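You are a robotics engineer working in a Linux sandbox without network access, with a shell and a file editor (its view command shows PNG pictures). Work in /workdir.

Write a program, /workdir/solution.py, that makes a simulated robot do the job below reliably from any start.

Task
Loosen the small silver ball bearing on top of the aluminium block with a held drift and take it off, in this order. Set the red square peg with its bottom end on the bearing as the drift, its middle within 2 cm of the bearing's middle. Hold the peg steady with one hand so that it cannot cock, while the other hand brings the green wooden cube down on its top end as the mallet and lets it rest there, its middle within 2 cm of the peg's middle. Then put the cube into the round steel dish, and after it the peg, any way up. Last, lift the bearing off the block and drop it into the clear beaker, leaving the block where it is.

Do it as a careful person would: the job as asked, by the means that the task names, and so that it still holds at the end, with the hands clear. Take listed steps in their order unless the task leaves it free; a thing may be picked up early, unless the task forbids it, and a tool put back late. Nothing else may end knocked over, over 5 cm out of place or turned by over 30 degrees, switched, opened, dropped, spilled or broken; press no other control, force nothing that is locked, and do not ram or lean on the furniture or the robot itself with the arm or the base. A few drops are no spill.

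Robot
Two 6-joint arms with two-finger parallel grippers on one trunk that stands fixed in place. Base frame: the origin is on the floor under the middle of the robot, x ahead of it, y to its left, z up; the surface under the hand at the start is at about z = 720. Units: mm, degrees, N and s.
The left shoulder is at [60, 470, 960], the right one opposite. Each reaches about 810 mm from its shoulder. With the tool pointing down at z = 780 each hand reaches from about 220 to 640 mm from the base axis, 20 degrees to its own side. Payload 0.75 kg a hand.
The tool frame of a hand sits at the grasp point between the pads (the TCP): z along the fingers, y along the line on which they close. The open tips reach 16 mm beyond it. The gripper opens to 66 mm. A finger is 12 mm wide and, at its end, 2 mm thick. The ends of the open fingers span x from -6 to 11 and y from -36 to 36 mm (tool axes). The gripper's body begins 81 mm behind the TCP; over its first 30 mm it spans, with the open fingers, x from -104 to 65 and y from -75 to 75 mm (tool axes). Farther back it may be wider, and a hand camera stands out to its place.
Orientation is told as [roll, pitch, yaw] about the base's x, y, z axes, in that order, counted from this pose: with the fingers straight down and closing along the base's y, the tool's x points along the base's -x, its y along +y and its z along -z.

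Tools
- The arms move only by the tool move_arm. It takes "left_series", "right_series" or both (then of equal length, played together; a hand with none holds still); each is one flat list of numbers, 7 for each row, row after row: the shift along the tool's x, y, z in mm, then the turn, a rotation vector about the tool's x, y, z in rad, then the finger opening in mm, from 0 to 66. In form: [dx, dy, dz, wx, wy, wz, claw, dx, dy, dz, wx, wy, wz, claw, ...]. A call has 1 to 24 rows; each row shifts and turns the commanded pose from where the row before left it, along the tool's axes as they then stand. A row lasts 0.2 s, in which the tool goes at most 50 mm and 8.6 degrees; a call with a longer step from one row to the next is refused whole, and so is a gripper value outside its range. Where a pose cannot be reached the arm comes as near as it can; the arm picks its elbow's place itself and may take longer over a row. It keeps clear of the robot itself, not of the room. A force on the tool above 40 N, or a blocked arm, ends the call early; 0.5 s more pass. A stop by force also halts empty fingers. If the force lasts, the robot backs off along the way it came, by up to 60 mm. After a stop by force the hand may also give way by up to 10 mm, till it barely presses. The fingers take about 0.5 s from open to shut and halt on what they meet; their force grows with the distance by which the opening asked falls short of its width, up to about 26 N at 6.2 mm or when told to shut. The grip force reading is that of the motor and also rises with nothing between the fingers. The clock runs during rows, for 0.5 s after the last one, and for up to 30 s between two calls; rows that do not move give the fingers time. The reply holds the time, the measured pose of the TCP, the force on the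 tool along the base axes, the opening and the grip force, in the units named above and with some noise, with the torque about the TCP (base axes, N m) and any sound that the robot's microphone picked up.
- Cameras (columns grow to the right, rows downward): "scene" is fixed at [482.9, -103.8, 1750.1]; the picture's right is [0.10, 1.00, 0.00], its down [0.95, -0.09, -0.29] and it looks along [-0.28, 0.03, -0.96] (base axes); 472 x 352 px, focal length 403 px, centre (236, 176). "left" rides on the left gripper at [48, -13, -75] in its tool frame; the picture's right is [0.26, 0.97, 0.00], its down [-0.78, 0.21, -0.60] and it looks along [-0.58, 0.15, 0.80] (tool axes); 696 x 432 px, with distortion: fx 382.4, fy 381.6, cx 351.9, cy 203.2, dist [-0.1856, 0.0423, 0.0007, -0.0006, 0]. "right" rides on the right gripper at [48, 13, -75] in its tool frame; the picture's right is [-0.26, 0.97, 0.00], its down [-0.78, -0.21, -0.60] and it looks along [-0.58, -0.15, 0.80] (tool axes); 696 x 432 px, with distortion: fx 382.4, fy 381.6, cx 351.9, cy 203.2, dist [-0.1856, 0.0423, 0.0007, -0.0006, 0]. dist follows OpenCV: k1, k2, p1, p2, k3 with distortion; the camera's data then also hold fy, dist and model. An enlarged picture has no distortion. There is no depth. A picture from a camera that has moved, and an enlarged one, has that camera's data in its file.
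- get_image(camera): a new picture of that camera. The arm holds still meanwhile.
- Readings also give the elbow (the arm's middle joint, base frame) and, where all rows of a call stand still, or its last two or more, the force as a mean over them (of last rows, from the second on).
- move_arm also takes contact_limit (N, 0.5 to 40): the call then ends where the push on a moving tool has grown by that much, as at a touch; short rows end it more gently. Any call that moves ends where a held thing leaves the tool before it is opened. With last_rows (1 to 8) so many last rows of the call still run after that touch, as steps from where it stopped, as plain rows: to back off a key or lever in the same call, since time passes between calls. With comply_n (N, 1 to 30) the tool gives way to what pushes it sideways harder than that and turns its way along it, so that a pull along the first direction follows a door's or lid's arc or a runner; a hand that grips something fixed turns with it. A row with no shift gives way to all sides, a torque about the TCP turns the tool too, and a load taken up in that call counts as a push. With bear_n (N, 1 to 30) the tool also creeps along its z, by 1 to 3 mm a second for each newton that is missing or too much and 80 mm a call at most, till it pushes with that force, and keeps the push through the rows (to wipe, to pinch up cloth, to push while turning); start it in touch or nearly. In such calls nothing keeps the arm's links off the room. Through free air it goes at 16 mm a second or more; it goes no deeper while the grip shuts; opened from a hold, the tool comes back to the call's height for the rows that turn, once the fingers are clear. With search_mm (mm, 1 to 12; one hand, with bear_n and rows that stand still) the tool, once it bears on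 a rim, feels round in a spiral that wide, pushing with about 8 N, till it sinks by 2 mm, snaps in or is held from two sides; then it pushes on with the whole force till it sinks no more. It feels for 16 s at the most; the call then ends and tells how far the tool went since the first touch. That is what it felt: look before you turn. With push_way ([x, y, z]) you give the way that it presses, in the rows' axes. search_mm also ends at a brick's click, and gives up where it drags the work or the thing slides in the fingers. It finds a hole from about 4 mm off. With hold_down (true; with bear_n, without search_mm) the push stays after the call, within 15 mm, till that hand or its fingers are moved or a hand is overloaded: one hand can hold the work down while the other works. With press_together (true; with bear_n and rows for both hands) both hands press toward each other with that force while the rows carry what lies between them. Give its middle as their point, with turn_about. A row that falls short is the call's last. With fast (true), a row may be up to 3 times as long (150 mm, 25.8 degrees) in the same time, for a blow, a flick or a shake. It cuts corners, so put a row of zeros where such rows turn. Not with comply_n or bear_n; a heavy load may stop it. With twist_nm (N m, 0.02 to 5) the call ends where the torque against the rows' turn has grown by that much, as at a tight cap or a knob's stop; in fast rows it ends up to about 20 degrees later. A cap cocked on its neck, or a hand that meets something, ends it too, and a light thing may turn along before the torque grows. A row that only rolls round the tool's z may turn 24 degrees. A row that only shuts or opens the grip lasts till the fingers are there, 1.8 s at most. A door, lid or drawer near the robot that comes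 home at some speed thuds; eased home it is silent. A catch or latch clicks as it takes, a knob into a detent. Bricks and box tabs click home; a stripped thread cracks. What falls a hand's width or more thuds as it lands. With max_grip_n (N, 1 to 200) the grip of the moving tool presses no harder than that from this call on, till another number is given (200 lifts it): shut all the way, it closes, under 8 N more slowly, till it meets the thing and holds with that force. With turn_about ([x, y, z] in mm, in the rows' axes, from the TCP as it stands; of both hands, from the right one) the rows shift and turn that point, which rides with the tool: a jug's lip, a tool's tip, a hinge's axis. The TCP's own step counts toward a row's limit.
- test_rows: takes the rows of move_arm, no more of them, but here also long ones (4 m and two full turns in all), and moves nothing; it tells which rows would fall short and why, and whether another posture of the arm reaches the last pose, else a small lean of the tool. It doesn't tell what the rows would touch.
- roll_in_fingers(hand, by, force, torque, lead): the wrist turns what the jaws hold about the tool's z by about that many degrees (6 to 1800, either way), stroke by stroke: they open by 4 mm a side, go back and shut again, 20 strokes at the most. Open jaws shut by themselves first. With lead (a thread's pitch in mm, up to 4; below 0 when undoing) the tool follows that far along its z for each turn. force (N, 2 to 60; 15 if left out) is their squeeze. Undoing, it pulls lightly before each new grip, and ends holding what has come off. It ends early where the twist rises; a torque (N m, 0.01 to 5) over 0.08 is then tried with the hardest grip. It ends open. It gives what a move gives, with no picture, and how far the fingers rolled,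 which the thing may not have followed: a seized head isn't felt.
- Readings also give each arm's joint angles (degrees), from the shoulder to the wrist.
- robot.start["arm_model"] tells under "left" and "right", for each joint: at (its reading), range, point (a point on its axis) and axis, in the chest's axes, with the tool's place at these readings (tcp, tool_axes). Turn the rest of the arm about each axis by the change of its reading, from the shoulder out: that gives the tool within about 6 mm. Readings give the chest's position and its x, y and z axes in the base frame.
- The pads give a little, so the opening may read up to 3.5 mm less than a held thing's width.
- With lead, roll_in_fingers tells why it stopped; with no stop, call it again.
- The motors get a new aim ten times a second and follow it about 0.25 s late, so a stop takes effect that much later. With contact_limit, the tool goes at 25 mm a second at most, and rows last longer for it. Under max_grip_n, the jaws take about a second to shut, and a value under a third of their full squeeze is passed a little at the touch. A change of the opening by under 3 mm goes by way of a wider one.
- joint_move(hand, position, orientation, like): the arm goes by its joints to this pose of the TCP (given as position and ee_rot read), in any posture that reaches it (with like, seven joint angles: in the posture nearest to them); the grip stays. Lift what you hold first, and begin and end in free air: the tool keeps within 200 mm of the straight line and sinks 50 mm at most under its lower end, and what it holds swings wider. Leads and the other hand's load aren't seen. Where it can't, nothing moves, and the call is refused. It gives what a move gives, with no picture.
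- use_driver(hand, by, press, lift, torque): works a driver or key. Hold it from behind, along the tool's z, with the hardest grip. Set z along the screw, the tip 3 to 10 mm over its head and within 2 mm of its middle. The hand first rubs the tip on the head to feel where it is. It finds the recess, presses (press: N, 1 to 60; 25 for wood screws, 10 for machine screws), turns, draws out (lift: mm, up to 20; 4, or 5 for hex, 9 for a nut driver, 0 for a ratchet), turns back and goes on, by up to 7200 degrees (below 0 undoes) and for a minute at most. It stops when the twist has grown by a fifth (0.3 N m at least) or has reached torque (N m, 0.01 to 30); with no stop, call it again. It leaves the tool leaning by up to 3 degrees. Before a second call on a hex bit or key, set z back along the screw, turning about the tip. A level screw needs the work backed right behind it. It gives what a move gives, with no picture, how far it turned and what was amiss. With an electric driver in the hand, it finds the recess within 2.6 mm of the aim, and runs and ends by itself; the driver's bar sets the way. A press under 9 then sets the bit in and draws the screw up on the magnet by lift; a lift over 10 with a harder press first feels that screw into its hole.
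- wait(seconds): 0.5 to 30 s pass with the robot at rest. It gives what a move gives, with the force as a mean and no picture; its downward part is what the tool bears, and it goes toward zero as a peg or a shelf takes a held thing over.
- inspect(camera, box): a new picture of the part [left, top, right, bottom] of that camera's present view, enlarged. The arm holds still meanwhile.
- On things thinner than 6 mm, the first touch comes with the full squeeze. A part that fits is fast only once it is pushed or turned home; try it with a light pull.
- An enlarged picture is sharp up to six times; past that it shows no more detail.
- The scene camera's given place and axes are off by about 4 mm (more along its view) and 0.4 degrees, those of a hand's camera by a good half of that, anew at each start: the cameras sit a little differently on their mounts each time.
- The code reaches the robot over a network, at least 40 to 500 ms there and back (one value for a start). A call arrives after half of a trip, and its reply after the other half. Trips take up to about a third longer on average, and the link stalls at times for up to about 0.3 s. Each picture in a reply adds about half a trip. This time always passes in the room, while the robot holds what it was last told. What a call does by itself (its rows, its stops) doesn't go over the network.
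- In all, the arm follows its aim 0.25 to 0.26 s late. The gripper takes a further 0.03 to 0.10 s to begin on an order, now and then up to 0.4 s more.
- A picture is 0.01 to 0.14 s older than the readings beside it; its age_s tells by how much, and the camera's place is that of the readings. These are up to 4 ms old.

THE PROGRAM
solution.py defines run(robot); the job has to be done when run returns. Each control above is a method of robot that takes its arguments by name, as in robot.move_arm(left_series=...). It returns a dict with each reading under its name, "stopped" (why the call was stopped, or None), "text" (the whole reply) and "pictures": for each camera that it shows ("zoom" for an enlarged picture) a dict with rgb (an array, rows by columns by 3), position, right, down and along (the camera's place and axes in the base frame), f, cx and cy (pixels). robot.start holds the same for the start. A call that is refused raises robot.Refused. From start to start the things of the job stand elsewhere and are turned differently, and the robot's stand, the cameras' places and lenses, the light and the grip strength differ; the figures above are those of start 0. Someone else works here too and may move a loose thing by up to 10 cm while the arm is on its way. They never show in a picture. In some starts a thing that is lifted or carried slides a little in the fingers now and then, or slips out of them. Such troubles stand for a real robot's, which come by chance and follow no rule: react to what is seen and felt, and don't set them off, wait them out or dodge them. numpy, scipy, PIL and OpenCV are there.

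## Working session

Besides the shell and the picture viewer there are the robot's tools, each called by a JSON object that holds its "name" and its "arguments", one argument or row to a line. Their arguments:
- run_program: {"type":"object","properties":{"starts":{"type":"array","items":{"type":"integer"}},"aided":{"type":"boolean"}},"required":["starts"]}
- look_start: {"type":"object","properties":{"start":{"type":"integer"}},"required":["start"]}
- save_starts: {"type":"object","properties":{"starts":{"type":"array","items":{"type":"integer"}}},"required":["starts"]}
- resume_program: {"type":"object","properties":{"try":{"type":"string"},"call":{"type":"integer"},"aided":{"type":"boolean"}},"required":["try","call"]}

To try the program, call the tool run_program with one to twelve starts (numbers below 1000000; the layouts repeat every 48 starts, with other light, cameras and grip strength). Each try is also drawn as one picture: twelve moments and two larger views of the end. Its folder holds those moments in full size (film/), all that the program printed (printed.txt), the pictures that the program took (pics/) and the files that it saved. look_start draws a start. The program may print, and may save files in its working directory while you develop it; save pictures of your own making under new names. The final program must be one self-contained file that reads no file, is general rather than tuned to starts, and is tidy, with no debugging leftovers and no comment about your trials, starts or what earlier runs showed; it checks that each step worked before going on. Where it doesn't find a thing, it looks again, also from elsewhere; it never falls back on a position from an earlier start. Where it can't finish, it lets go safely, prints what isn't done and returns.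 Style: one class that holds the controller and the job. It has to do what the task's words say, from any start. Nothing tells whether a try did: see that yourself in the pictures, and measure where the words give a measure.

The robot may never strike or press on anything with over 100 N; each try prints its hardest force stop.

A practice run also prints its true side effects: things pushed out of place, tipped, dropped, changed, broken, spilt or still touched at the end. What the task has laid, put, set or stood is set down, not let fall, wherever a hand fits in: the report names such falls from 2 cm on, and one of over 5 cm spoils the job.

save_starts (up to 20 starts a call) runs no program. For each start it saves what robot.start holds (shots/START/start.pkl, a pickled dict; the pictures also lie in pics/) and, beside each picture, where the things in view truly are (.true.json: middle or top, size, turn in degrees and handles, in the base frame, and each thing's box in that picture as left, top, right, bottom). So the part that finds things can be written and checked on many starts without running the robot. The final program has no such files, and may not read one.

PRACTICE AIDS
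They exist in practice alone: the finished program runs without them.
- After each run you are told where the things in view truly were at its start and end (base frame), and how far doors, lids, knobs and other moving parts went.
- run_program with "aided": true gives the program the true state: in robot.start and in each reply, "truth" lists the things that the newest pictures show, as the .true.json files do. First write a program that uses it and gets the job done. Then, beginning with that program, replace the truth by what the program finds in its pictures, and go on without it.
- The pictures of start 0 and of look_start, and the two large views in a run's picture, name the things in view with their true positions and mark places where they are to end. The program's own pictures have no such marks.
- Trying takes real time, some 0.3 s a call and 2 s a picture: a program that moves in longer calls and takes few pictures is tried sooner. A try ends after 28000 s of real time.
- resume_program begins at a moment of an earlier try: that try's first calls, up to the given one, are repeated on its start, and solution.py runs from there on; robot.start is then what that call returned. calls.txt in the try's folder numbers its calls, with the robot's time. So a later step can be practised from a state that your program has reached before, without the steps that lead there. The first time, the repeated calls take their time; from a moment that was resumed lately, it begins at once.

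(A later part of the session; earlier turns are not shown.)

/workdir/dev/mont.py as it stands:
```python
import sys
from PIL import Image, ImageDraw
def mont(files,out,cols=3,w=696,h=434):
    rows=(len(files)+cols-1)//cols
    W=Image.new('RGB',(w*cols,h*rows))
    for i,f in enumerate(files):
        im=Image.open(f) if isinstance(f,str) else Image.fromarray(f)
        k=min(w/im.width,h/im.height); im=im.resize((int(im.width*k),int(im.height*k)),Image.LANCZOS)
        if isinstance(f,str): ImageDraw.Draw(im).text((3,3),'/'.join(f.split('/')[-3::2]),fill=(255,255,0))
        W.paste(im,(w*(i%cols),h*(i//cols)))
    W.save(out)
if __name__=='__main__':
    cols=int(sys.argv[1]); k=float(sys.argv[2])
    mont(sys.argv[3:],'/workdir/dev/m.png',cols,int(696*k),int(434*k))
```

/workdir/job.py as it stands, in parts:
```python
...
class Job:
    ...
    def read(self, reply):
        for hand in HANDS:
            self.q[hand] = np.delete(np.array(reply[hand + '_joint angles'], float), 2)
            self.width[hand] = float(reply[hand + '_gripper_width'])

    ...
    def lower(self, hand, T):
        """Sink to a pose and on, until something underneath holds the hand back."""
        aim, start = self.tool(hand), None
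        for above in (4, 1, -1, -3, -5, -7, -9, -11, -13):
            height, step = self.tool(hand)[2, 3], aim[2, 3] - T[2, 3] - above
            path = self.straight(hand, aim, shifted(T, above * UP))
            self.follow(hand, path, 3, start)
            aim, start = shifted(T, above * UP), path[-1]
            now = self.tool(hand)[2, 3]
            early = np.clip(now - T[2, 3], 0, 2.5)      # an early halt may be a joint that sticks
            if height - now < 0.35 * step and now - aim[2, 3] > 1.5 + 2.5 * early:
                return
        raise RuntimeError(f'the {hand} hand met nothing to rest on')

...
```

{"name": "run_program", "arguments": {
  "starts": [288,289,290,291,292,293,294,295,296,297,298,304],
  "aided": true
}}

```text
start 288: the program ran to its end; ended at 498 s after 238 calls; force stops 0; side effects: none; picture: runs/055_start288/film.png
truly, at the start (base frame, mm): square peg middle [329.0, 151.0, 757.0], turned -165.0 degrees; ball bearing middle [420.0, -100.0, 769.0], turned -90.0 degrees; wooden cube middle [492.0, -194.0, 740.0], turned -63.0 degrees; steel parts dish middle [346.0, -297.0, 741.0], turned -156.0 degrees; lab beaker middle [265.0, -49.0, 767.0], turned -141.0 degrees; aluminium block middle [420.0, -100.0, 743.0], turned -90.0 degrees
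truly, at the end (base frame, mm): square peg middle [324.0, -282.0, 771.0], turned -120.0 degrees; ball bearing middle [262.0, -65.0, 727.0], turned -82.0 degrees; wooden cube middle [367.0, -309.0, 754.0], turned 60.0 degrees; steel parts dish middle [346.0, -297.0, 741.0], turned -156.0 degrees; lab beaker middle [265.0, -49.0, 767.0], turned -141.0 degrees; log book middle [458.0, 760.0, 1060.0], turned -88.0 degrees; computer tower middle [460.0, 762.0, 888.0], turned -90.0 degrees; video lead middle [616.0, 408.0, 755.0]
FAULT ('peg', 'dish', -0.9)
DROP at [ 399.6 -104.4  849.8]
Setback: injected drop.
The job is done.

start 289: the program ran to its end; ended at 472 s after 244 calls; force stops 0; side effects: none; picture: runs/055_start289/film.png
truly, at the start (base frame, mm): square peg middle [529.0, 158.0, 757.0], turned -51.0 degrees; ball bearing middle [470.0, 0.0, 769.0], turned -90.0 degrees; wooden cube middle [573.0, -292.0, 740.0], turned 77.0 degrees; steel parts dish middle [308.0, -146.0, 741.0], turned -101.0 degrees; lab beaker middle [349.0, 30.0, 767.0], turned -145.0 degrees; aluminium block middle [470.0, 0.0, 743.0], turned -90.0 degrees
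truly, at the end (base frame, mm): square peg middle [286.0, -132.0, 771.0], turned -31.0 degrees; ball bearing middle [352.0, 27.0, 727.0], turned -94.0 degrees; wooden cube middle [328.0, -157.0, 754.0], turned -29.0 degrees; steel parts dish middle [308.0, -146.0, 741.0], turned -101.0 degrees; lab beaker middle [349.0, 30.0, 767.0], turned -145.0 degrees; log book middle [508.0, 860.0, 1060.0], turned -88.0 degrees; video lead middle [666.0, 507.0, 755.0]
FAULT ('peg', 'dish', 0.15)
DROP at [460.5 -18.5 851.9]
Setback: injected drop.
The job is done.

start 290: the program ran to its end; ended at 562 s after 299 calls; force stops 0; side effects: none; picture: runs/055_start290/film.png
truly, at the start (base frame, mm): square peg middle [363.0, 132.0, 757.0], turned 96.0 degrees; ball bearing middle [420.0, -50.0, 769.0], turned -90.0 degrees; wooden cube middle [484.0, -209.0, 740.0], turned -62.0 degrees; steel parts dish middle [276.0, -253.0, 741.0], turned -17.0 degrees; lab beaker middle [246.0, 59.0, 767.0], turned -18.0 degrees; aluminium block middle [420.0, -50.0, 743.0], turned -90.0 degrees; keyboard middle [700.0, 190.0, 733.0], turned -87.0 degrees; video lead middle [616.0, 458.0, 755.0]
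truly, at the end (base frame, mm): square peg middle [300.0, -265.0, 771.0], turned 149.0 degrees; ball bearing middle [248.0, 59.0, 727.0], turned -85.0 degrees; wooden cube middle [258.0, -240.0, 754.0], turned 60.0 degrees; steel parts dish middle [276.0, -253.0, 741.0], turned -17.0 degrees; lab beaker middle [246.0, 59.0, 767.0], turned -18.0 degrees; log book middle [458.0, 810.0, 1060.0], turned -88.0 degrees; video lead middle [616.0, 458.0, 755.0]; computer tower middle [460.0, 812.0, 888.0], turned -90.0 degrees
FAULT ('peg', 'dish', 0.3)
DROP at [409.6 -86.7 866.9]
Setback: injected drop.
Setback: the peg sits wrongly in the fingers.
Setback: the peg did not stay on the table.
The job is done.

start 291: the program ran to its end; ended at 444 s after 230 calls; force stops 0; side effects: none; picture: runs/055_start291/film.png
truly, at the start (base frame, mm): square peg middle [394.0, -60.0, 757.0], turned -44.0 degrees; ball bearing middle [470.0, -100.0, 769.0], turned -90.0 degrees; wooden cube middle [500.0, -338.0, 740.0], turned -133.0 degrees; steel parts dish middle [353.0, -372.0, 741.0], turned 140.0 degrees; lab beaker middle [288.0, -47.0, 767.0], turned -69.0 degrees; aluminium block middle [470.0, -100.0, 743.0], turned -90.0 degrees
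truly, at the end (base frame, mm): square peg middle [341.0, -349.0, 771.0], turned -61.0 degrees; ball bearing middle [289.0, -49.0, 727.0], turned -75.0 degrees; wooden cube middle [364.0, -391.0, 754.0], turned -60.0 degrees; steel parts dish middle [353.0, -372.0, 741.0], turned 140.0 degrees; lab beaker middle [288.0, -47.0, 767.0], turned -69.0 degrees; log book middle [508.0, 760.0, 1060.0], turned -88.0 degrees; computer tower middle [510.0, 762.0, 888.0], turned -90.0 degrees; video lead middle [666.0, 407.0, 755.0]
FAULT ('peg', 'bearing', 0.5)
DROP at [387.2 -89.5 826.1]
Setback: injected drop.
The job is done.

start 292: the program ran to its end; ended at 469 s after 227 calls; force stops 0; side effects: none; picture: runs/055_start292/film.png
truly, at the start (base frame, mm): square peg middle [466.0, 81.0, 757.0], turned -43.0 degrees; ball bearing middle [420.0, -50.0, 769.0], turned -90.0 degrees; wooden cube middle [474.0, -332.0, 740.0], turned -23.0 degrees; steel parts dish middle [296.0, -232.0, 741.0], turned -105.0 degrees; lab beaker middle [283.0, 204.0, 767.0], turned -114.0 degrees; aluminium block middle [420.0, -50.0, 743.0], turned -90.0 degrees; computer mouse middle [720.0, -140.0, 739.0], turned -98.0 degrees
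truly, at the end (base frame, mm): square peg middle [320.0, -244.0, 771.0], turned 150.0 degrees; wooden cube middle [276.0, -219.0, 754.0], turned 60.0 degrees; steel parts dish middle [296.0, -232.0, 741.0], turned -105.0 degrees; lab beaker middle [283.0, 204.0, 767.0], turned -114.0 degrees; log book middle [458.0, 810.0, 1060.0], turned -88.0 degrees; video lead middle [616.0, 457.0, 755.0]; computer tower middle [460.0, 812.0, 888.0], turned -90.0 degrees
FAULT ('peg', 'dish', -0.9)
DROP at [411.5 -62.3 851.4]
Setback: injected drop.
The job is done.

start 293: the program ran to its end; ended at 425 s after 240 calls; force stops 0; side effects: none; picture: runs/055_start293/film.png
truly, at the start (base frame, mm): square peg middle [310.0, 21.0, 757.0], turned -155.0 degrees; ball bearing middle [420.0, -50.0, 769.0], turned -90.0 degrees; wooden cube middle [401.0, -190.0, 740.0], turned 83.0 degrees; steel parts dish middle [271.0, -101.0, 741.0], turned 3.0 degrees; lab beaker middle [410.0, 180.0, 767.0], turned -134.0 degrees; aluminium block middle [420.0, -50.0, 743.0], turned -90.0 degrees
truly, at the end (base frame, mm): square peg middle [272.0, -73.0, 771.0], turned -91.0 degrees; ball bearing middle [408.0, 179.0, 727.0], turned -77.0 degrees; wooden cube middle [273.0, -121.0, 754.0], turned 89.0 degrees; steel parts dish middle [271.0, -101.0, 741.0], turned 3.0 degrees; lab beaker middle [410.0, 180.0, 767.0], turned -134.0 degrees; log book middle [458.0, 810.0, 1060.0], turned -88.0 degrees; video lead middle [616.0, 458.0, 755.0]; computer tower middle [460.0, 812.0, 888.0], turned -90.0 degrees
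FAULT ('peg', 'bearing', 0.2)
DROP at [314.4   9.8 812.7]
Setback: injected drop.
The job is done.

start 294: the program ran to its end; ended at 637 s after 324 calls; force stops 0; side effects: none; picture: runs/055_start294/film.png
truly, at the start (base frame, mm): square peg middle [463.0, 65.0, 757.0], turned 77.0 degrees; ball bearing middle [420.0, 0.0, 769.0], turned -90.0 degrees; wooden cube middle [435.0, -226.0, 740.0], turned 140.0 degrees; steel parts dish middle [286.0, -146.0, 741.0], turned -146.0 degrees; lab beaker middle [342.0, 237.0, 767.0], turned -155.0 degrees; aluminium block middle [420.0, 0.0, 743.0], turned -90.0 degrees
truly, at the end (base frame, mm): square peg middle [265.0, -132.0, 771.0], turned 150.0 degrees; ball bearing middle [340.0, 236.0, 727.0], turned -89.0 degrees; wooden cube middle [308.0, -156.0, 754.0], turned 60.0 degrees; steel parts dish middle [286.0, -146.0, 741.0], turned -146.0 degrees; lab beaker middle [342.0, 237.0, 767.0], turned -155.0 degrees; video lead middle [616.0, 508.0, 755.0]; log book middle [458.0, 860.0, 1060.0], turned -88.0 degrees
FAULT ('peg', 'dish', 0.1)
Setback: the right hand met nothing to rest on.
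DROP at [405.1  -4.9 854.1]
Setback: injected drop.
   STOP move_arm stopped in row 12 (right hand): the held thing left the tool; the commanded pose is now the measured one time_s: 454.9 | left_position: [324.7, 468.2, 1043.5] | left_ee_rot: [-0.9, -16.9, -73.0] | left_ft_force: [0.4, 0.4, -0.3] | left_torque: [0.03, -0.02, 0.0] | left_gripper_width: 66.2 | left_grasp_force: 0.1 | left_joint angles: [-12.2, -19.1, 0.0, 114.5, 16.9, 84.3, -87.0] | left_elbow: [17.7, 459.6, 1262.8] | righ
Setback: the right arm was stopped (stopped in row 12 (right hand): the held thing left the tool; the commanded pose is now the measured one).
The job is done.

start 295: the program ran to its end; ended at 587 s after 271 calls; force stops 0; side effects: none; picture: runs/055_start295/film.png
truly, at the start (base frame, mm): square peg middle [495.0, 132.0, 757.0], turned 99.0 degrees; ball bearing middle [370.0, -50.0, 769.0], turned -90.0 degrees; wooden cube middle [452.0, -83.0, 740.0], turned 49.0 degrees; steel parts dish middle [331.0, -254.0, 741.0], turned -40.0 degrees; lab beaker middle [216.0, 125.0, 767.0], turned 75.0 degrees; aluminium block middle [370.0, -50.0, 743.0], turned -90.0 degrees
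truly, at the end (base frame, mm): square peg middle [310.0, -264.0, 771.0], turned 120.0 degrees; ball bearing middle [215.0, 128.0, 727.0], turned -91.0 degrees; wooden cube middle [352.0, -239.0, 754.0], turned 30.0 degrees; steel parts dish middle [331.0, -254.0, 741.0], turned -40.0 degrees; lab beaker middle [216.0, 125.0, 767.0], turned 75.0 degrees; log book middle [408.0, 810.0, 1060.0], turned -88.0 degrees; video lead middle [566.0, 458.0, 755.0]; computer tower middle [410.0, 812.0, 888.0], turned -90.0 degrees
FAULT ('peg', 'bearing', -0.9)
Setback: the right camera does not see the cube in its place.
DROP at [512.7 130.7 794.6]
Setback: injected drop.
The job is done.

start 296: the program ran to its end; ended at 460 s after 240 calls; force stops 0; side effects: none; picture: runs/055_start296/film.png
truly, at the start (base frame, mm): square peg middle [417.0, 28.0, 757.0], turned -51.0 degrees; ball bearing middle [370.0, -50.0, 769.0], turned -90.0 degrees; wooden cube middle [499.0, -169.0, 740.0], turned -87.0 degrees; steel parts dish middle [286.0, -264.0, 741.0], turned 94.0 degrees; lab beaker middle [391.0, 145.0, 767.0], turned -63.0 degrees; aluminium block middle [370.0, -50.0, 743.0], turned -90.0 degrees; keyboard middle [650.0, 190.0, 733.0], turned -87.0 degrees
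truly, at the end (base frame, mm): square peg middle [310.0, -276.0, 771.0], turned -120.0 degrees; ball bearing middle [391.0, 145.0, 727.0], turned -90.0 degrees; wooden cube middle [267.0, -250.0, 754.0], turned -30.0 degrees; steel parts dish middle [286.0, -264.0, 741.0], turned 94.0 degrees; lab beaker middle [391.0, 145.0, 767.0], turned -63.0 degrees; log book middle [408.0, 810.0, 1060.0], turned -88.0 degrees; video lead middle [566.0, 458.0, 755.0]; computer tower middle [410.0, 812.0, 888.0], turned -90.0 degrees
FAULT ('peg', 'dish', 0.5)
DROP at [ 373.6 -178.9  862.9]
Setback: injected drop.
Setback: the right camera does not see the peg in its place.
The job is done.

start 297: the program ran to its end; ended at 489 s after 263 calls; force stops 0; side effects: none; picture: runs/055_start297/film.png
truly, at the start (base frame, mm): square peg middle [493.0, 209.0, 757.0], turned 29.0 degrees; ball bearing middle [420.0, -50.0, 769.0], turned -90.0 degrees; wooden cube middle [479.0, -346.0, 740.0], turned -108.0 degrees; steel parts dish middle [260.0, -84.0, 741.0], turned 95.0 degrees; lab beaker middle [341.0, 96.0, 767.0], turned 86.0 degrees; aluminium block middle [420.0, -50.0, 743.0], turned -90.0 degrees
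truly, at the end (base frame, mm): square peg middle [259.0, -109.0, 771.0], turned -1.0 degrees; ball bearing middle [349.0, 84.0, 727.0], turned -91.0 degrees; wooden cube middle [259.0, -59.0, 754.0], turned -90.0 degrees; steel parts dish middle [260.0, -84.0, 741.0], turned 95.0 degrees; lab beaker middle [341.0, 96.0, 767.0], turned 86.0 degrees; log book middle [458.0, 810.0, 1060.0], turned -88.0 degrees; video lead middle [616.0, 457.0, 755.0]; computer tower middle [460.0, 812.0, 888.0], turned -90.0 degrees
FAULT ('peg', 'bearing', 0.7)
DROP at [376.2 -31.4 856.4]
Setback: injected drop.
Setback: the cube has been moved.
The job is done.

start 298: the program ran to its end; ended at 458 s after 242 calls; force stops 0; side effects: none; picture: runs/055_start298/film.png
truly, at the start (base frame, mm): square peg middle [513.0, 36.0, 757.0], turned 16.0 degrees; ball bearing middle [470.0, -50.0, 769.0], turned -90.0 degrees; wooden cube middle [484.0, -297.0, 740.0], turned 59.0 degrees; steel parts dish middle [308.0, -103.0, 741.0], turned -113.0 degrees; lab beaker middle [276.0, 154.0, 767.0], turned -65.0 degrees; aluminium block middle [470.0, -50.0, 743.0], turned -90.0 degrees
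truly, at the end (base frame, mm): square peg middle [284.0, -105.0, 771.0], turned 75.0 degrees; ball bearing middle [277.0, 156.0, 727.0], turned -110.0 degrees; wooden cube middle [332.0, -102.0, 754.0], turned -90.0 degrees; steel parts dish middle [308.0, -103.0, 741.0], turned -113.0 degrees; lab beaker middle [276.0, 154.0, 767.0], turned -65.0 degrees; log book middle [508.0, 810.0, 1060.0], turned -88.0 degrees; computer tower middle [510.0, 812.0, 888.0], turned -90.0 degrees; video lead middle [666.0, 458.0, 755.0]
FAULT ('peg', 'dish', 0.2)
DROP at [456.8 -62.6 855.3]
Setback: injected drop.
The job is done.

start 304: the program ran to its end; ended at 467 s after 227 calls; force stops 0; side effects: none; picture: runs/055_start304/film.png
truly, at the start (base frame, mm): square peg middle [461.0, 189.0, 757.0], turned -127.0 degrees; ball bearing middle [420.0, 0.0, 769.0], turned -90.0 degrees; wooden cube middle [342.0, -149.0, 740.0], turned 157.0 degrees; steel parts dish middle [271.0, -278.0, 741.0], turned 90.0 degrees; lab beaker middle [318.0, 202.0, 767.0], turned -101.0 degrees; aluminium block middle [420.0, 0.0, 743.0], turned -90.0 degrees
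truly, at the end (base frame, mm): square peg middle [292.0, -292.0, 771.0], turned 61.0 degrees; ball bearing middle [317.0, 202.0, 727.0], turned -104.0 degrees; wooden cube middle [250.0, -267.0, 754.0], turned 150.0 degrees; steel parts dish middle [271.0, -278.0, 741.0], turned 90.0 degrees; lab beaker middle [318.0, 202.0, 767.0], turned -101.0 degrees; video lead middle [616.0, 507.0, 755.0]; log book middle [458.0, 860.0, 1060.0], turned -88.0 degrees
FAULT ('peg', 'dish', -0.9)
DROP at [400.6  -0.  849.8]
Setback: injected drop.
The job is done.
```

```bash
cd /workdir; cp job.py solution.py; for s in 294 295; do echo == $s; grep -n -B9 -A4 "met nothing\|does not see" runs/055_start$s/log.txt | cut -c1-210; done; echo; grep -h "  lower" runs/055_*/log.txt | awk '{print $4}' | sort | uniq -c; grep "beaker change" runs/055_start292/log.txt
```

```text
== 294
45-[89 158s] look r cube | fing! 0.57/2, cube 0.81/1 |  pe[ 1 -2  0]t1 be[ 0 -1 -1]t1 cu[ 2 -3  0]t1 
46-[91 161s] look r cube | fing! 0.37/2, cube 0.80/0 |  pe[ 1 -2  0]t1 be[ 0 -1 -1]t1 cu[ 2 -3  0]t1 
47-[93 164s] look r cube | fing! 0.51/1, cube 0.82/1 |  pe[ 1 -2  0]t1 be[-1 -1 -1]t1 cu[ 2 -3  0]t1 
48-[94 167s]   width 38.9 force 21.8
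49-[96 170s] look r  | cube 0.77/0 |  pe[ 1 -2  0]t1 be[-1 -1 -1]t1 cu[ 1 -2  0]t1 grip [ 3.3  0.1 16.5][-165.9]
50-[96 170s] PUT right cube dish
51-[100 178s] look r dish | cube 0.81/3, dish 0.80/0 |  pe[ 1 -2  0]t1 be[-1 -1 -1]t1 cu[2 0 1]t36 grip [ 3.   0.  16.6][-163.4]
52-[103 185s] look r dish | cube 0.81/1 |  pe[ 1 -2  0]t1 be[-1 -1  0]t1 cu[1 0 0]t1 grip [ 2.9  0.1 16.6][-164.4]
53-[113 206s]   lower 9 [ 2.8  4.9 -4.   1.2 -0.6 -0.2] [4.4, 3.8, 10.7]
54:Setback: the right hand met nothing to rest on.
55-[114 207s] PUT right cube table
56-[118 218s] look r table | cube 0.85/0, bloc 0.67/1 |  pe[ 1 -2  0]t1 be[-2 -1  0]t1 cu[ 1 -2  1]t1 grip [ 1.6  0.1 12.4][-164.3]
57-[125 233s]   lower 6 [ 2.9  2.2  1.4  0.6 -0.5 -0.4] [-6.5, -2.9, 5.9]
58-[126 233s] look r  | cube 0.87/0, bloc 0.76/1 |  pe[ 1 -2  0]t1 be[-1 -2  0] cu[ 2 -3  3]t1 grip [ 1.6  0.1 12.4][-164.]
== 295
4-[10 5s] find scene peg [492.8 128.6 757.5] [0.79]
5-[12 5s] find scene block [367.9 -51.9 743. ] [0.8]
6-[13 5s] find scene bearing [367.8 -51.8 769.5] [0.86]
7-[14 5s] look l  | fing 0.61/1, cube 0.86/9, peg 0.89/0, bloc 0.69/1 |  pe[-2 -7  1] be[-1 -5  1] cu[-2 -5  0] 
8-[15 5s] look r  | fing 0.90/1, cube 0.84/6, peg 0.88/1, dish! 0.54/1 |  pe[-2 -4  1] be[ 0 -3  1] cu[-1 -2  0] 
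9-FAULT ('peg', 'bearing', -0.9)
10-[15 5s] GRASP right cube [452.4 -86.5 747. ] tilt 5 q [47. 56. 62. -6. 66. 88.]
11-[20 34s] look r cube | fing 0.86/0, cube! 0.00/2, cube! 0.12/16 |  pe[-2 -4  1] be[ 0 -3  1] cu[37 61  0] 
12-[23 38s] look r cube | fing 0.89/0, cube! 0.12/23, bear 0.85/4, cube! 0.11/15 |  pe[ 1 -4  1] be[ 2 -2  1] cu[39 61  0] 
13:Setback: the right camera does not see the cube in its place.
14-[32 55s] find scene cube [ 415.5 -148.   740. ] [0, 0.87]
15-[36 55s] look l  | fing! 0.59/0, cube 0.83/1, peg 0.90/0, bloc 0.76/1 |  pe[ 1 -4  1] be[ 2 -2  1] cu[ 2 -2  0] 
16-[37 55s] look r  | fing 0.91/0, cube 0.88/1, peg 0.90/1, dish! 0.51/0, bloc 0.76/1 |  pe[ 2 -3  1] be[ 3 -2  1] cu[ 3 -2  0] 
17-[37 55s] GRASP right cube [ 417.9 -146.5  747.2] tilt 5 q [ 42.  42.  89.   0.  48. -14.]

     49 4
     14 5
      3 6
      1 9
[219 466s] beaker change 0.264 med 0.024
[225 466s] beaker change 0.264 med 0.024
```

```bash
cd /workdir; python3 - <<'E'
s=open('job.py').read()
a="""            early = np.clip(now - T[2, 3], 0, 2.5)      # an early halt may be a joint that sticks
            if height - now < 0.35 * step and now - aim[2, 3] > 1.5 + 2.5 * early:
"""
b="""            halted = height - now < 0.35 * step         # it sinks on if its load slides in the fingers
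            early = np.clip(now - T[2, 3], 0, 2.5)      # an early halt may be a joint that sticks
            if now - aim[2, 3] > (1.5 if halted else 5.5) + 2.5 * early:
"""
assert a in s; open('job.py','w').write(s.replace(a,b))
E
for s in 290 296; do echo == $s; sed -n '/injected drop/,$p' runs/055_start$s/log.txt | sed 's/ be\[[^]]*\]\(t[0-9]*\)\?//; s/ cu\[[^]]*\]\(t[0-9]*\)\?//' | cut -c1-200 | head -32; done
```

```text
== 290
Setback: injected drop.
[158 284s] find scene peg [ 439.  -164.3  732. ] [0, 0.82]
[161 284s] look l  | fing 0.64/0, peg! 0.54/3, bloc 0.75/1 |  pe[4 1 0]t90 
[162 284s] look r  | fing 0.89/1, cube 0.72/1, peg 0.85/2, dish! 0.48/1, bloc 0.78/1 |  pe[5 1 0]t90 
[162 284s] GRASP right peg [ 439.4 -171.5  743.3] tilt 45 q [  22.   44.  104.   78.   45. -130.]
[165 299s] look r peg | fing 0.93/1, peg 0.79/2, bloc 0.83/0, bear! 0.53/13 |  pe[4 1 0]t90 
[168 304s] look r peg | fing 0.94/0, peg 0.82/1, bloc 0.75/1, bear! 0.41/4 |  pe[4 1 0]t90 
[170 308s] look r peg | fing 0.93/0, peg 0.71/0, bloc 0.69/0 |  pe[4 1 0]t90 
[171 311s]   width 23.2 force 22.2
[173 314s] look r  | peg 0.82/1 |  pe[5 1 0]t90 grip [ 1.6 -0.  12.8][135.]
[173 314s] PUT right peg dish
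[178 327s] look r dish | peg 0.67/0, dish 0.65/1 |  pe[5 1 1]t1 grip [ 1.7  0.  12.5][135.2]
[180 330s] look r dish | peg 0.67/0, dish 0.66/1 |  pe[5 1 2]t1 grip [ 1.8  0.  12.4][135.3]
[183 336s]   reach 3 [ 0.8 -0.3 -0. ]
[189 349s]   lower 6 [ 2.1  1.7  1.1  0.6 -0.2 -0.5] [-6.6, -2.2, 11.1]
[190 349s] look r  | peg! 0.48/5 |  pe[-1  5  4] grip [ 8.5  0.1 15.9][150.7]
[193 354s] look r dish | peg! 0.45/8, dish 0.70/0 |  pe[-5  7 -7]t16 grip [ 7.3  0.1 24.6][151.4]
Setback: the peg sits wrongly in the fingers.
[194 356s] PUT right peg table
[198 367s] look r table | peg 0.63/0 |  pe[ 5 14 -1]t16 grip [10.1  0.  19.7][151.5]
[203 379s]   lower 4 [ 1.8  0.6 -0.3  0.3 -0.2 -0.2] [-0.1, 0.9, 0.0]
[204 379s] look r  | peg! 0.48/9 |  pe[ 5 14 -7]t16 grip [ 7.1 -0.1 25. ][151.5]
[207 384s] look r table | peg 0.63/0 |  pe[ 5 14  0]t17 grip [10.6  0.  18.8][151.3]
[210 391s]   reach 3 [0.2 0.1 0.4]
[214 400s]   lower 4 [ 1.8  0.8  0.8  0.3 -0.3 -0.3] [7.3, 2.3, 0.6]
[215 400s] look r  | peg! 0.49/11 |  pe[ 6 14 -7]t16 grip [ 7.1 -0.1 25.2][151.5]
[217 403s] look r peg | fing 0.94/0, peg! 0.10/0, peg! 0.37/2 |  pe[ 5 25  0] 
Setback: the peg did not stay on the table.
[230 422s] look l  | fing 0.64/0, peg 0.84/6, bloc 0.73/8 |  pe[ 4 10  1] 
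[231 422s] look r  | fing 0.90/0, peg 0.88/9, dish! 0.46/1, bloc 0.76/8 |  pe[6 4 1] 
[231 422s] GRASP right peg [ 543.4 -200.3  773.8] tilt 10 q [ 26.  51.  64.  11.  64. -66.]
[234 432s] look r peg | fing 0.82/0, peg 0.89/3 |  pe[6 4 1] 
== 296
Setback: injected drop.
[147 292s] find scene peg [ 389.1 -216.6  757.4] [0.76]
[150 292s] look l  | fing 0.61/1, peg! 0.26/0, bloc 0.69/1, beak! 0.55/1 |  pe[-10  24  25]t90 
[151 292s] look r  | fing 0.90/0, cube 0.86/1, peg! 0.16/0, dish 0.62/0, bloc 0.76/1, beak! 0.59/0 |  pe[-10  24  25]t90 
[151 292s] GRASP right peg [ 390.7 -215.8  773.6] tilt 5 q [ 38.  28. 109.  -2.  36.  17.]
[155 304s] look r peg | fing 0.94/0, peg! 0.27/0, peg! 0.37/8 |  pe[-10  24  25]t90 
[158 307s] look r peg | fing 0.95/0, peg! 0.26/0, peg! 0.26/0 |  pe[-10  24  25]t90 
Setback: the right camera does not see the peg in its place.
[165 317s] find scene peg [ 399.5 -240.5  732. ] [0.92]
[168 317s] look l  | fing 0.64/0, peg 0.82/3, bloc 0.68/1, beak! 0.55/1 |  pe[0 0 0]t90 
[169 317s] look r  | fing 0.90/0, cube 0.85/0, peg 0.86/1, dish 0.67/0, bloc 0.74/1, beak! 0.60/0 |  pe[1 0 0]t90 
[169 317s] GRASP right peg [ 408.6 -259.7  743.8] tilt 40 q [  13.   41.  105.   50.   55. -137.]
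[172 326s] look r peg | fing 0.94/0, peg 0.90/1, bloc 0.84/0, bear 0.78/2 |  pe[1 1 0]t90 
[175 332s] look r peg | fing 0.87/1, peg 0.84/1, bloc 0.78/1, bear 0.64/2, beak! 0.38/3 |  pe[1 1 0]t90 
[178 338s] look r peg | fing 0.86/1, peg 0.81/0, bloc 0.68/9, bear!, beak! 0.47/4 |  pe[1 1 0]t90 
[179 341s]   width 23.2 force 28.9
[181 344s] look r  | peg 0.86/0, bear 0.63/4 |  pe[1 0 0]t90 grip [-7.9  0.2 23.4][130.3]
[181 344s] PUT right peg dish
[186 358s] look r dish | peg 0.86/0, dish 0.69/1 |  pe[0 1 0]t8 grip [-5.9  0.1 26.3][137.6]
[188 362s] look r dish | peg 0.84/0, dish 0.72/0 |  pe[0 1 1] grip [-5.9  0.1 26.3][137.7]
[193 373s]   lower 4 [ 1.1  0.8  0.3  0.2 -0.1 -0.2] [5.0, 0.7, 3.4]
[194 373s] look r  | peg 0.68/0 |  pe[0 1 1] grip [-5.9  0.1 26.4][137.5]
[196 377s] look r peg | fing 0.94/0, peg 0.69/1 |  pe[0 1 1] 
[196 377s]   off [ 23.8 -12.1  30.5] {'peg': ([310.0, -276.0, 771.0], 0), 'dish': ([286.0, -264.0, 741.0], 0)}
[201 388s] GRASP left bearing [370.5 -49.6 784.4] tilt 15 q [58. 54. 59.  3. 54. -0.]
[205 407s] look l bearing | fing 0.93/0, bear 0.76/2, bloc 0.79/4 |  pe[0 1 1] 
[208 411s] look l bearing | fing 0.93/2, bear 0.73/2, bloc 0.79/1 |  pe[0 1 1] 
[211 416s] look l bearing | fing 0.93/2, bear 0.72/1, bloc 0.67/0 |  pe[0 1 1] 
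[215 425s]   lower 4 [ 2.4 -1.1 -0.7 -0.6 -0.4  0.3] [13.5, -22.3, 0.6]
[216 427s]   width 21.0 force 28.6
[218 430s] look l  | bloc 0.74/1 |  pe[0 1 1] grip [ 5.4  0.  14. ][-164.3]
[218 430s] PUT left bearing beaker
```

```bash
cd /workdir; cp job.py dev/job_v16.py; cd dev; export OMP_NUM_THREADS=1 OPENBLAS_NUM_THREADS=1; python3 tplan.py "range(48)" > plan_v16.txt 2>&1; wc -l plan_v16.txt; grep "Setback\|Not done\|Error" plan_v16.txt | cut -c1-250; grep ">tab" plan_v16.txt | cut -c1-230
```

```text
Still running in the background as job /tmp/bash_jobs.1000/eb040e773c75 (pid 12832).
```

```bash
cd /workdir/dev; for i in $(seq 55); do pgrep -f tplan.py >/dev/null || break; sleep 10; done; wc -l plan_v16.txt; grep "Setback\|Not done\|Error" plan_v16.txt | cut -c1-250; grep ">tab" plan_v16.txt | cut -c1-230
```

```text
48 plan_v16.txt
7 cu:r0/25/0.2 >tab:r0/49/0.0 pe:l25/44/0.0 >bea:l25/99/0.0 pe:l-60/30/0.1 cu:r5/53/0.0 >peg:r5/16/0.0 cu:r5/26/0.0 >dis:r5/10/0.0 pe:r5/41/0.0 >dis:r5/17/0.0 be:l15/74/0.1 >bea:l0/7/0.0 d6 8.4m 55 28s [59. 37.]  
15 cu:r15/42/0.0 >tab:r15/48/0.0 pe:r5/18/0.0 >bea:r5/116/0.0 pe:l-60/30/0.2 cu:r15/48/0.0 >peg:r15/16/0.0 cu:r15/23/0.0 >dis:r15/9/0.0 pe:r5/41/0.0 >dis:r5/17/0.0 be:l25/68/0.1 >bea:l0/7/0.0 d6 8.3m 55 26s [57. 37.]  
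32 cu:r20/11/0.2 >tab:r20/54/0.0 pe:l30/44/0.0 >bea:l30/67/0.0 pe:l-65/17/0.4 cu:r25/48/0.0 >peg:r25/21/0.0 cu:r25/25/0.0 >dis:r25/11/0.0 pe:r25/40/0.0 >dis:r25/17/0.0 be:l20/54/0.2 >bea:l0/7/0.0 d6 8.5m 55 25s [58. 33.]  
33 cu:r20/48/0.0 >tab:r20/45/0.0 pe:l30/42/0.2 >bea:l30/68/0.0 pe:l65/19/0.7 cu:r40/24/0.0 >peg:r40/14/0.3 cu:r40/21/0.4 >dis:r40/12/0.0 pe:l35/39/0.0 >dis:l35/14/0.2 be:l20/35/0.1 >bea:l0/7/0.0 d6 9.0m 57 20s [51. 30.]  
35 cu:r15/12/0.2 >tab:r15/64/0.0 pe:r30/37/0.2 >bea:r30/107/0.0 pe:l-65/17/0.9 cu:r10/51/0.0 >peg:r10/21/0.0 cu:r10/25/0.0 >dis:r10/10/0.0 pe:r5/41/0.0 >dis:r5/17/0.0 be:r10/76/0.0 >bea:r40/10/0.2 d-8 8.4m 56 19s [60. 29.]  
```

```bash
cd /workdir; cp job.py solution.py; python3 -m pyflakes solution.py 2>&1 | head; awk 'length>120' solution.py | wc -l; grep -n "open(\|truth\|pickle" solution.py; md5sum solution.py
```

```text
python3.13: No module named pyflakes
0
0b3a6f2f6cfa8a130235c36a238e84ce  solution.py
```

{"name": "run_program", "arguments": {
  "starts": [57600,57601,57602,57603,57604,57605,57606,57607,57608,57609,57610,57611]
}}

```text
start 57600: the program ran to its end; ended at 446 s after 249 calls; force stops 0; side effects: none; picture: runs/056_start57600/film.png
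truly, at the start (base frame, mm): square peg middle [329.0, 151.0, 757.0], turned -165.0 degrees; ball bearing middle [420.0, -100.0, 769.0], turned -90.0 degrees; wooden cube middle [492.0, -194.0, 740.0], turned -63.0 degrees; steel parts dish middle [346.0, -297.0, 741.0], turned -156.0 degrees; lab beaker middle [265.0, -49.0, 767.0], turned -141.0 degrees; aluminium block middle [420.0, -100.0, 743.0], turned -90.0 degrees; computer mouse middle [720.0, -190.0, 739.0], turned -98.0 degrees
truly, at the end (base frame, mm): square peg middle [325.0, -283.0, 771.0], turned -30.0 degrees; ball bearing middle [262.0, -63.0, 727.0], turned -76.0 degrees; wooden cube middle [367.0, -309.0, 754.0], turned 60.0 degrees; steel parts dish middle [346.0, -297.0, 741.0], turned -156.0 degrees; lab beaker middle [265.0, -49.0, 767.0], turned -141.0 degrees; log book middle [458.0, 760.0, 1060.0], turned -88.0 degrees; computer tower middle [460.0, 762.0, 888.0], turned -90.0 degrees; video lead middle [616.0, 407.0, 755.0]
Setback: the right camera does not see the cube in its place.
The job is done.

start 57601: the program ran to its end; ended at 386 s after 202 calls; force stops 0; side effects: none; picture: runs/056_start57601/film.png
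truly, at the start (base frame, mm): square peg middle [529.0, 158.0, 757.0], turned -51.0 degrees; ball bearing middle [470.0, 0.0, 769.0], turned -90.0 degrees; wooden cube middle [573.0, -292.0, 740.0], turned 77.0 degrees; steel parts dish middle [308.0, -146.0, 741.0], turned -101.0 degrees; lab beaker middle [349.0, 30.0, 767.0], turned -145.0 degrees; aluminium block middle [470.0, 0.0, 743.0], turned -90.0 degrees
truly, at the end (base frame, mm): square peg middle [285.0, -131.0, 771.0], turned -30.0 degrees; ball bearing middle [342.0, 36.0, 727.0], turned -88.0 degrees; wooden cube middle [330.0, -157.0, 754.0], turned -30.0 degrees; steel parts dish middle [308.0, -146.0, 741.0], turned -101.0 degrees; lab beaker middle [349.0, 30.0, 767.0], turned -145.0 degrees; log book middle [508.0, 860.0, 1060.0], turned -88.0 degrees; video lead middle [666.0, 507.0, 755.0]
The job is done.

start 57602: the program ran to its end; ended at 375 s after 192 calls; force stops 0; side effects: none; picture: runs/056_start57602/film.png
truly, at the start (base frame, mm): square peg middle [363.0, 132.0, 757.0], turned 96.0 degrees; ball bearing middle [420.0, -50.0, 769.0], turned -90.0 degrees; wooden cube middle [484.0, -209.0, 740.0], turned -62.0 degrees; steel parts dish middle [276.0, -253.0, 741.0], turned -17.0 degrees; lab beaker middle [246.0, 59.0, 767.0], turned -18.0 degrees; aluminium block middle [420.0, -50.0, 743.0], turned -90.0 degrees
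truly, at the end (base frame, mm): square peg middle [298.0, -264.0, 771.0], turned -120.0 degrees; ball bearing middle [249.0, 58.0, 727.0], turned -87.0 degrees; wooden cube middle [255.0, -239.0, 754.0], turned 59.0 degrees; steel parts dish middle [276.0, -253.0, 741.0], turned -17.0 degrees; lab beaker middle [246.0, 59.0, 767.0], turned -18.0 degrees; log book middle [458.0, 810.0, 1060.0], turned -88.0 degrees; video lead middle [616.0, 458.0, 755.0]; computer tower middle [460.0, 812.0, 888.0], turned -90.0 degrees
The job is done.

start 57603: the program ran to its end; ended at 441 s after 206 calls; force stops 0; side effects: none; picture: runs/056_start57603/film.png
truly, at the start (base frame, mm): square peg middle [394.0, -60.0, 757.0], turned -44.0 degrees; ball bearing middle [470.0, -100.0, 769.0], turned -90.0 degrees; wooden cube middle [500.0, -338.0, 740.0], turned -133.0 degrees; steel parts dish middle [353.0, -372.0, 741.0], turned 140.0 degrees; lab beaker middle [288.0, -47.0, 767.0], turned -69.0 degrees; aluminium block middle [470.0, -100.0, 743.0], turned -90.0 degrees
truly, at the end (base frame, mm): square peg middle [366.0, -394.0, 771.0], turned -60.0 degrees; ball bearing middle [288.0, -51.0, 727.0], turned -86.0 degrees; wooden cube middle [341.0, -350.0, 754.0], turned -60.0 degrees; steel parts dish middle [353.0, -372.0, 741.0], turned 140.0 degrees; lab beaker middle [288.0, -47.0, 767.0], turned -69.0 degrees; log book middle [508.0, 760.0, 1060.0], turned -88.0 degrees; computer tower middle [510.0, 762.0, 888.0], turned -90.0 degrees; video lead middle [666.0, 407.0, 755.0]
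The job is done.

start 57604: the program ran to its end; ended at 453 s after 202 calls; force stops 0; side effects: none; picture: runs/056_start57604/film.png
truly, at the start (base frame, mm): square peg middle [466.0, 81.0, 757.0], turned -43.0 degrees; ball bearing middle [420.0, -50.0, 769.0], turned -90.0 degrees; wooden cube middle [474.0, -332.0, 740.0], turned -23.0 degrees; steel parts dish middle [296.0, -232.0, 741.0], turned -105.0 degrees; lab beaker middle [283.0, 204.0, 767.0], turned -114.0 degrees; aluminium block middle [420.0, -50.0, 743.0], turned -90.0 degrees
truly, at the end (base frame, mm): square peg middle [275.0, -216.0, 771.0], turned -31.0 degrees; ball bearing middle [278.0, 209.0, 727.0], turned -111.0 degrees; wooden cube middle [320.0, -241.0, 754.0], turned 60.0 degrees; steel parts dish middle [296.0, -232.0, 741.0], turned -105.0 degrees; lab beaker middle [283.0, 204.0, 767.0], turned -114.0 degrees; log book middle [458.0, 810.0, 1060.0], turned -88.0 degrees; video lead middle [616.0, 458.0, 755.0]; computer tower middle [460.0, 812.0, 888.0], turned -90.0 degrees
The job is done.

start 57605: the program ran to its end; ended at 435 s after 208 calls; force stops 0; side effects: none; picture: runs/056_start57605/film.png
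truly, at the start (base frame, mm): square peg middle [310.0, 21.0, 757.0], turned -155.0 degrees; ball bearing middle [420.0, -50.0, 769.0], turned -90.0 degrees; wooden cube middle [401.0, -190.0, 740.0], turned 82.0 degrees; steel parts dish middle [271.0, -101.0, 741.0], turned 3.0 degrees; lab beaker middle [410.0, 180.0, 767.0], turned -134.0 degrees; aluminium block middle [420.0, -50.0, 743.0], turned -90.0 degrees
truly, at the end (base frame, mm): square peg middle [298.0, -101.0, 771.0], turned 179.0 degrees; ball bearing middle [410.0, 180.0, 727.0], turned -69.0 degrees; wooden cube middle [246.0, -100.0, 754.0], turned 179.0 degrees; steel parts dish middle [271.0, -101.0, 741.0], turned 3.0 degrees; lab beaker middle [410.0, 180.0, 767.0], turned -134.0 degrees; log book middle [458.0, 810.0, 1060.0], turned -88.0 degrees; video lead middle [616.0, 457.0, 755.0]; computer tower middle [460.0, 812.0, 888.0], turned -90.0 degrees
The job is done.

start 57606: the program ran to its end; ended at 479 s after 215 calls; force stops 0; side effects: none; picture: runs/056_start57606/film.png
truly, at the start (base frame, mm): square peg middle [463.0, 65.0, 757.0], turned 77.0 degrees; ball bearing middle [420.0, 0.0, 769.0], turned -90.0 degrees; wooden cube middle [435.0, -226.0, 740.0], turned 140.0 degrees; steel parts dish middle [286.0, -146.0, 741.0], turned -146.0 degrees; lab beaker middle [342.0, 237.0, 767.0], turned -155.0 degrees; aluminium block middle [420.0, 0.0, 743.0], turned -90.0 degrees
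truly, at the end (base frame, mm): square peg middle [265.0, -131.0, 771.0], turned -120.0 degrees; ball bearing middle [340.0, 236.0, 727.0], turned -90.0 degrees; wooden cube middle [308.0, -158.0, 754.0], turned -30.0 degrees; steel parts dish middle [286.0, -146.0, 741.0], turned -146.0 degrees; lab beaker middle [342.0, 237.0, 767.0], turned -155.0 degrees; video lead middle [616.0, 508.0, 755.0]; log book middle [458.0, 860.0, 1060.0], turned -88.0 degrees
The job is done.

start 57607: the program ran to its end; ended at 500 s after 219 calls; force stops 0; side effects: none; picture: runs/056_start57607/film.png
truly, at the start (base frame, mm): square peg middle [495.0, 132.0, 757.0], turned 99.0 degrees; ball bearing middle [370.0, -50.0, 769.0], turned -90.0 degrees; wooden cube middle [452.0, -83.0, 740.0], turned 49.0 degrees; steel parts dish middle [331.0, -254.0, 741.0], turned -40.0 degrees; lab beaker middle [216.0, 125.0, 767.0], turned 75.0 degrees; log book middle [406.0, 811.0, 1060.0], turned -89.0 degrees; computer tower middle [408.0, 813.0, 888.0], turned -91.0 degrees; video lead middle [565.0, 459.0, 755.0]; spare monitor middle [705.0, 802.0, 900.0], turned -90.0 degrees
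truly, at the end (base frame, mm): square peg middle [333.0, -278.0, 771.0], turned 180.0 degrees; ball bearing middle [215.0, 127.0, 727.0], turned -91.0 degrees; wooden cube middle [334.0, -229.0, 754.0], turned 89.0 degrees; steel parts dish middle [331.0, -254.0, 741.0], turned -40.0 degrees; lab beaker middle [216.0, 125.0, 767.0], turned 75.0 degrees; log book middle [406.0, 811.0, 1060.0], turned -89.0 degrees; video lead middle [565.0, 459.0, 755.0]; computer tower middle [408.0, 813.0, 888.0], turned -91.0 degrees
The job is done.

start 57608: the program ran to its end; ended at 368 s after 193 calls; force stops 0; side effects: none; picture: runs/056_start57608/film.png
truly, at the start (base frame, mm): square peg middle [417.0, 28.0, 757.0], turned -51.0 degrees; ball bearing middle [370.0, -50.0, 769.0], turned -90.0 degrees; wooden cube middle [499.0, -169.0, 740.0], turned -87.0 degrees; steel parts dish middle [286.0, -264.0, 741.0], turned 94.0 degrees; lab beaker middle [391.0, 145.0, 767.0], turned -63.0 degrees; aluminium block middle [370.0, -50.0, 743.0], turned -90.0 degrees
truly, at the end (base frame, mm): square peg middle [309.0, -278.0, 771.0], turned 60.0 degrees; ball bearing middle [390.0, 143.0, 727.0], turned -89.0 degrees; wooden cube middle [265.0, -252.0, 754.0], turned -30.0 degrees; steel parts dish middle [286.0, -264.0, 741.0], turned 94.0 degrees; lab beaker middle [391.0, 145.0, 767.0], turned -63.0 degrees; log book middle [408.0, 810.0, 1060.0], turned -88.0 degrees; video lead middle [566.0, 457.0, 755.0]; computer tower middle [410.0, 812.0, 888.0], turned -90.0 degrees
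The job is done.

start 57609: the program ran to its end; ended at 425 s after 205 calls; force stops 0; side effects: none; picture: runs/056_start57609/film.png
truly, at the start (base frame, mm): square peg middle [493.0, 209.0, 757.0], turned 29.0 degrees; ball bearing middle [420.0, -50.0, 769.0], turned -90.0 degrees; wooden cube middle [479.0, -346.0, 740.0], turned -108.0 degrees; steel parts dish middle [260.0, -84.0, 741.0], turned 95.0 degrees; lab beaker middle [341.0, 96.0, 767.0], turned 86.0 degrees; aluminium block middle [420.0, -50.0, 743.0], turned -90.0 degrees; keyboard middle [700.0, 190.0, 733.0], turned -87.0 degrees; video lead middle [616.0, 458.0, 755.0]
truly, at the end (base frame, mm): square peg middle [240.0, -95.0, 771.0], turned -60.0 degrees; ball bearing middle [334.0, 108.0, 727.0], turned -90.0 degrees; wooden cube middle [283.0, -70.0, 754.0], turned -150.0 degrees; steel parts dish middle [260.0, -84.0, 741.0], turned 95.0 degrees; lab beaker middle [341.0, 96.0, 767.0], turned 86.0 degrees; log book middle [458.0, 810.0, 1060.0], turned -88.0 degrees; video lead middle [616.0, 458.0, 755.0]; computer tower middle [460.0, 812.0, 888.0], turned -90.0 degrees
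The job is done.

start 57610: the program ran to its end; ended at 467 s after 216 calls; force stops 0; side effects: none; picture: runs/056_start57610/film.png
truly, at the start (base frame, mm): square peg middle [513.0, 36.0, 757.0], turned 16.0 degrees; ball bearing middle [470.0, -50.0, 769.0], turned -90.0 degrees; wooden cube middle [484.0, -297.0, 740.0], turned 59.0 degrees; steel parts dish middle [308.0, -103.0, 741.0], turned -113.0 degrees; lab beaker middle [276.0, 154.0, 767.0], turned -65.0 degrees; aluminium block middle [470.0, -50.0, 743.0], turned -90.0 degrees
truly, at the end (base frame, mm): square peg middle [334.0, -103.0, 771.0], turned 0.0 degrees; ball bearing middle [272.0, 155.0, 727.0], turned -85.0 degrees; wooden cube middle [285.0, -101.0, 754.0], turned -90.0 degrees; steel parts dish middle [308.0, -103.0, 741.0], turned -113.0 degrees; lab beaker middle [276.0, 154.0, 767.0], turned -65.0 degrees; log book middle [508.0, 810.0, 1060.0], turned -88.0 degrees; computer tower middle [510.0, 812.0, 888.0], turned -90.0 degrees; video lead middle [666.0, 458.0, 755.0]
The job is done.

start 57611: the program ran to its end; ended at 412 s after 201 calls; force stops 0; side effects: none; picture: runs/056_start57611/film.png
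truly, at the start (base frame, mm): square peg middle [545.0, 82.0, 757.0], turned 135.0 degrees; ball bearing middle [470.0, -50.0, 769.0], turned -90.0 degrees; wooden cube middle [549.0, -220.0, 740.0], turned -132.0 degrees; steel parts dish middle [364.0, -296.0, 741.0], turned 40.0 degrees; lab beaker middle [447.0, 184.0, 767.0], turned -6.0 degrees; aluminium block middle [470.0, -50.0, 743.0], turned -90.0 degrees
truly, at the end (base frame, mm): square peg middle [378.0, -319.0, 771.0], turned -150.0 degrees; ball bearing middle [457.0, 178.0, 727.0], turned -173.0 degrees; wooden cube middle [354.0, -274.0, 754.0], turned 30.0 degrees; steel parts dish middle [364.0, -296.0, 741.0], turned 40.0 degrees; lab beaker middle [447.0, 184.0, 767.0], turned -6.0 degrees; log book middle [508.0, 810.0, 1060.0], turned -88.0 degrees; computer tower middle [510.0, 812.0, 888.0], turned -90.0 degrees; video lead middle [666.0, 458.0, 755.0]
The job is done.
```

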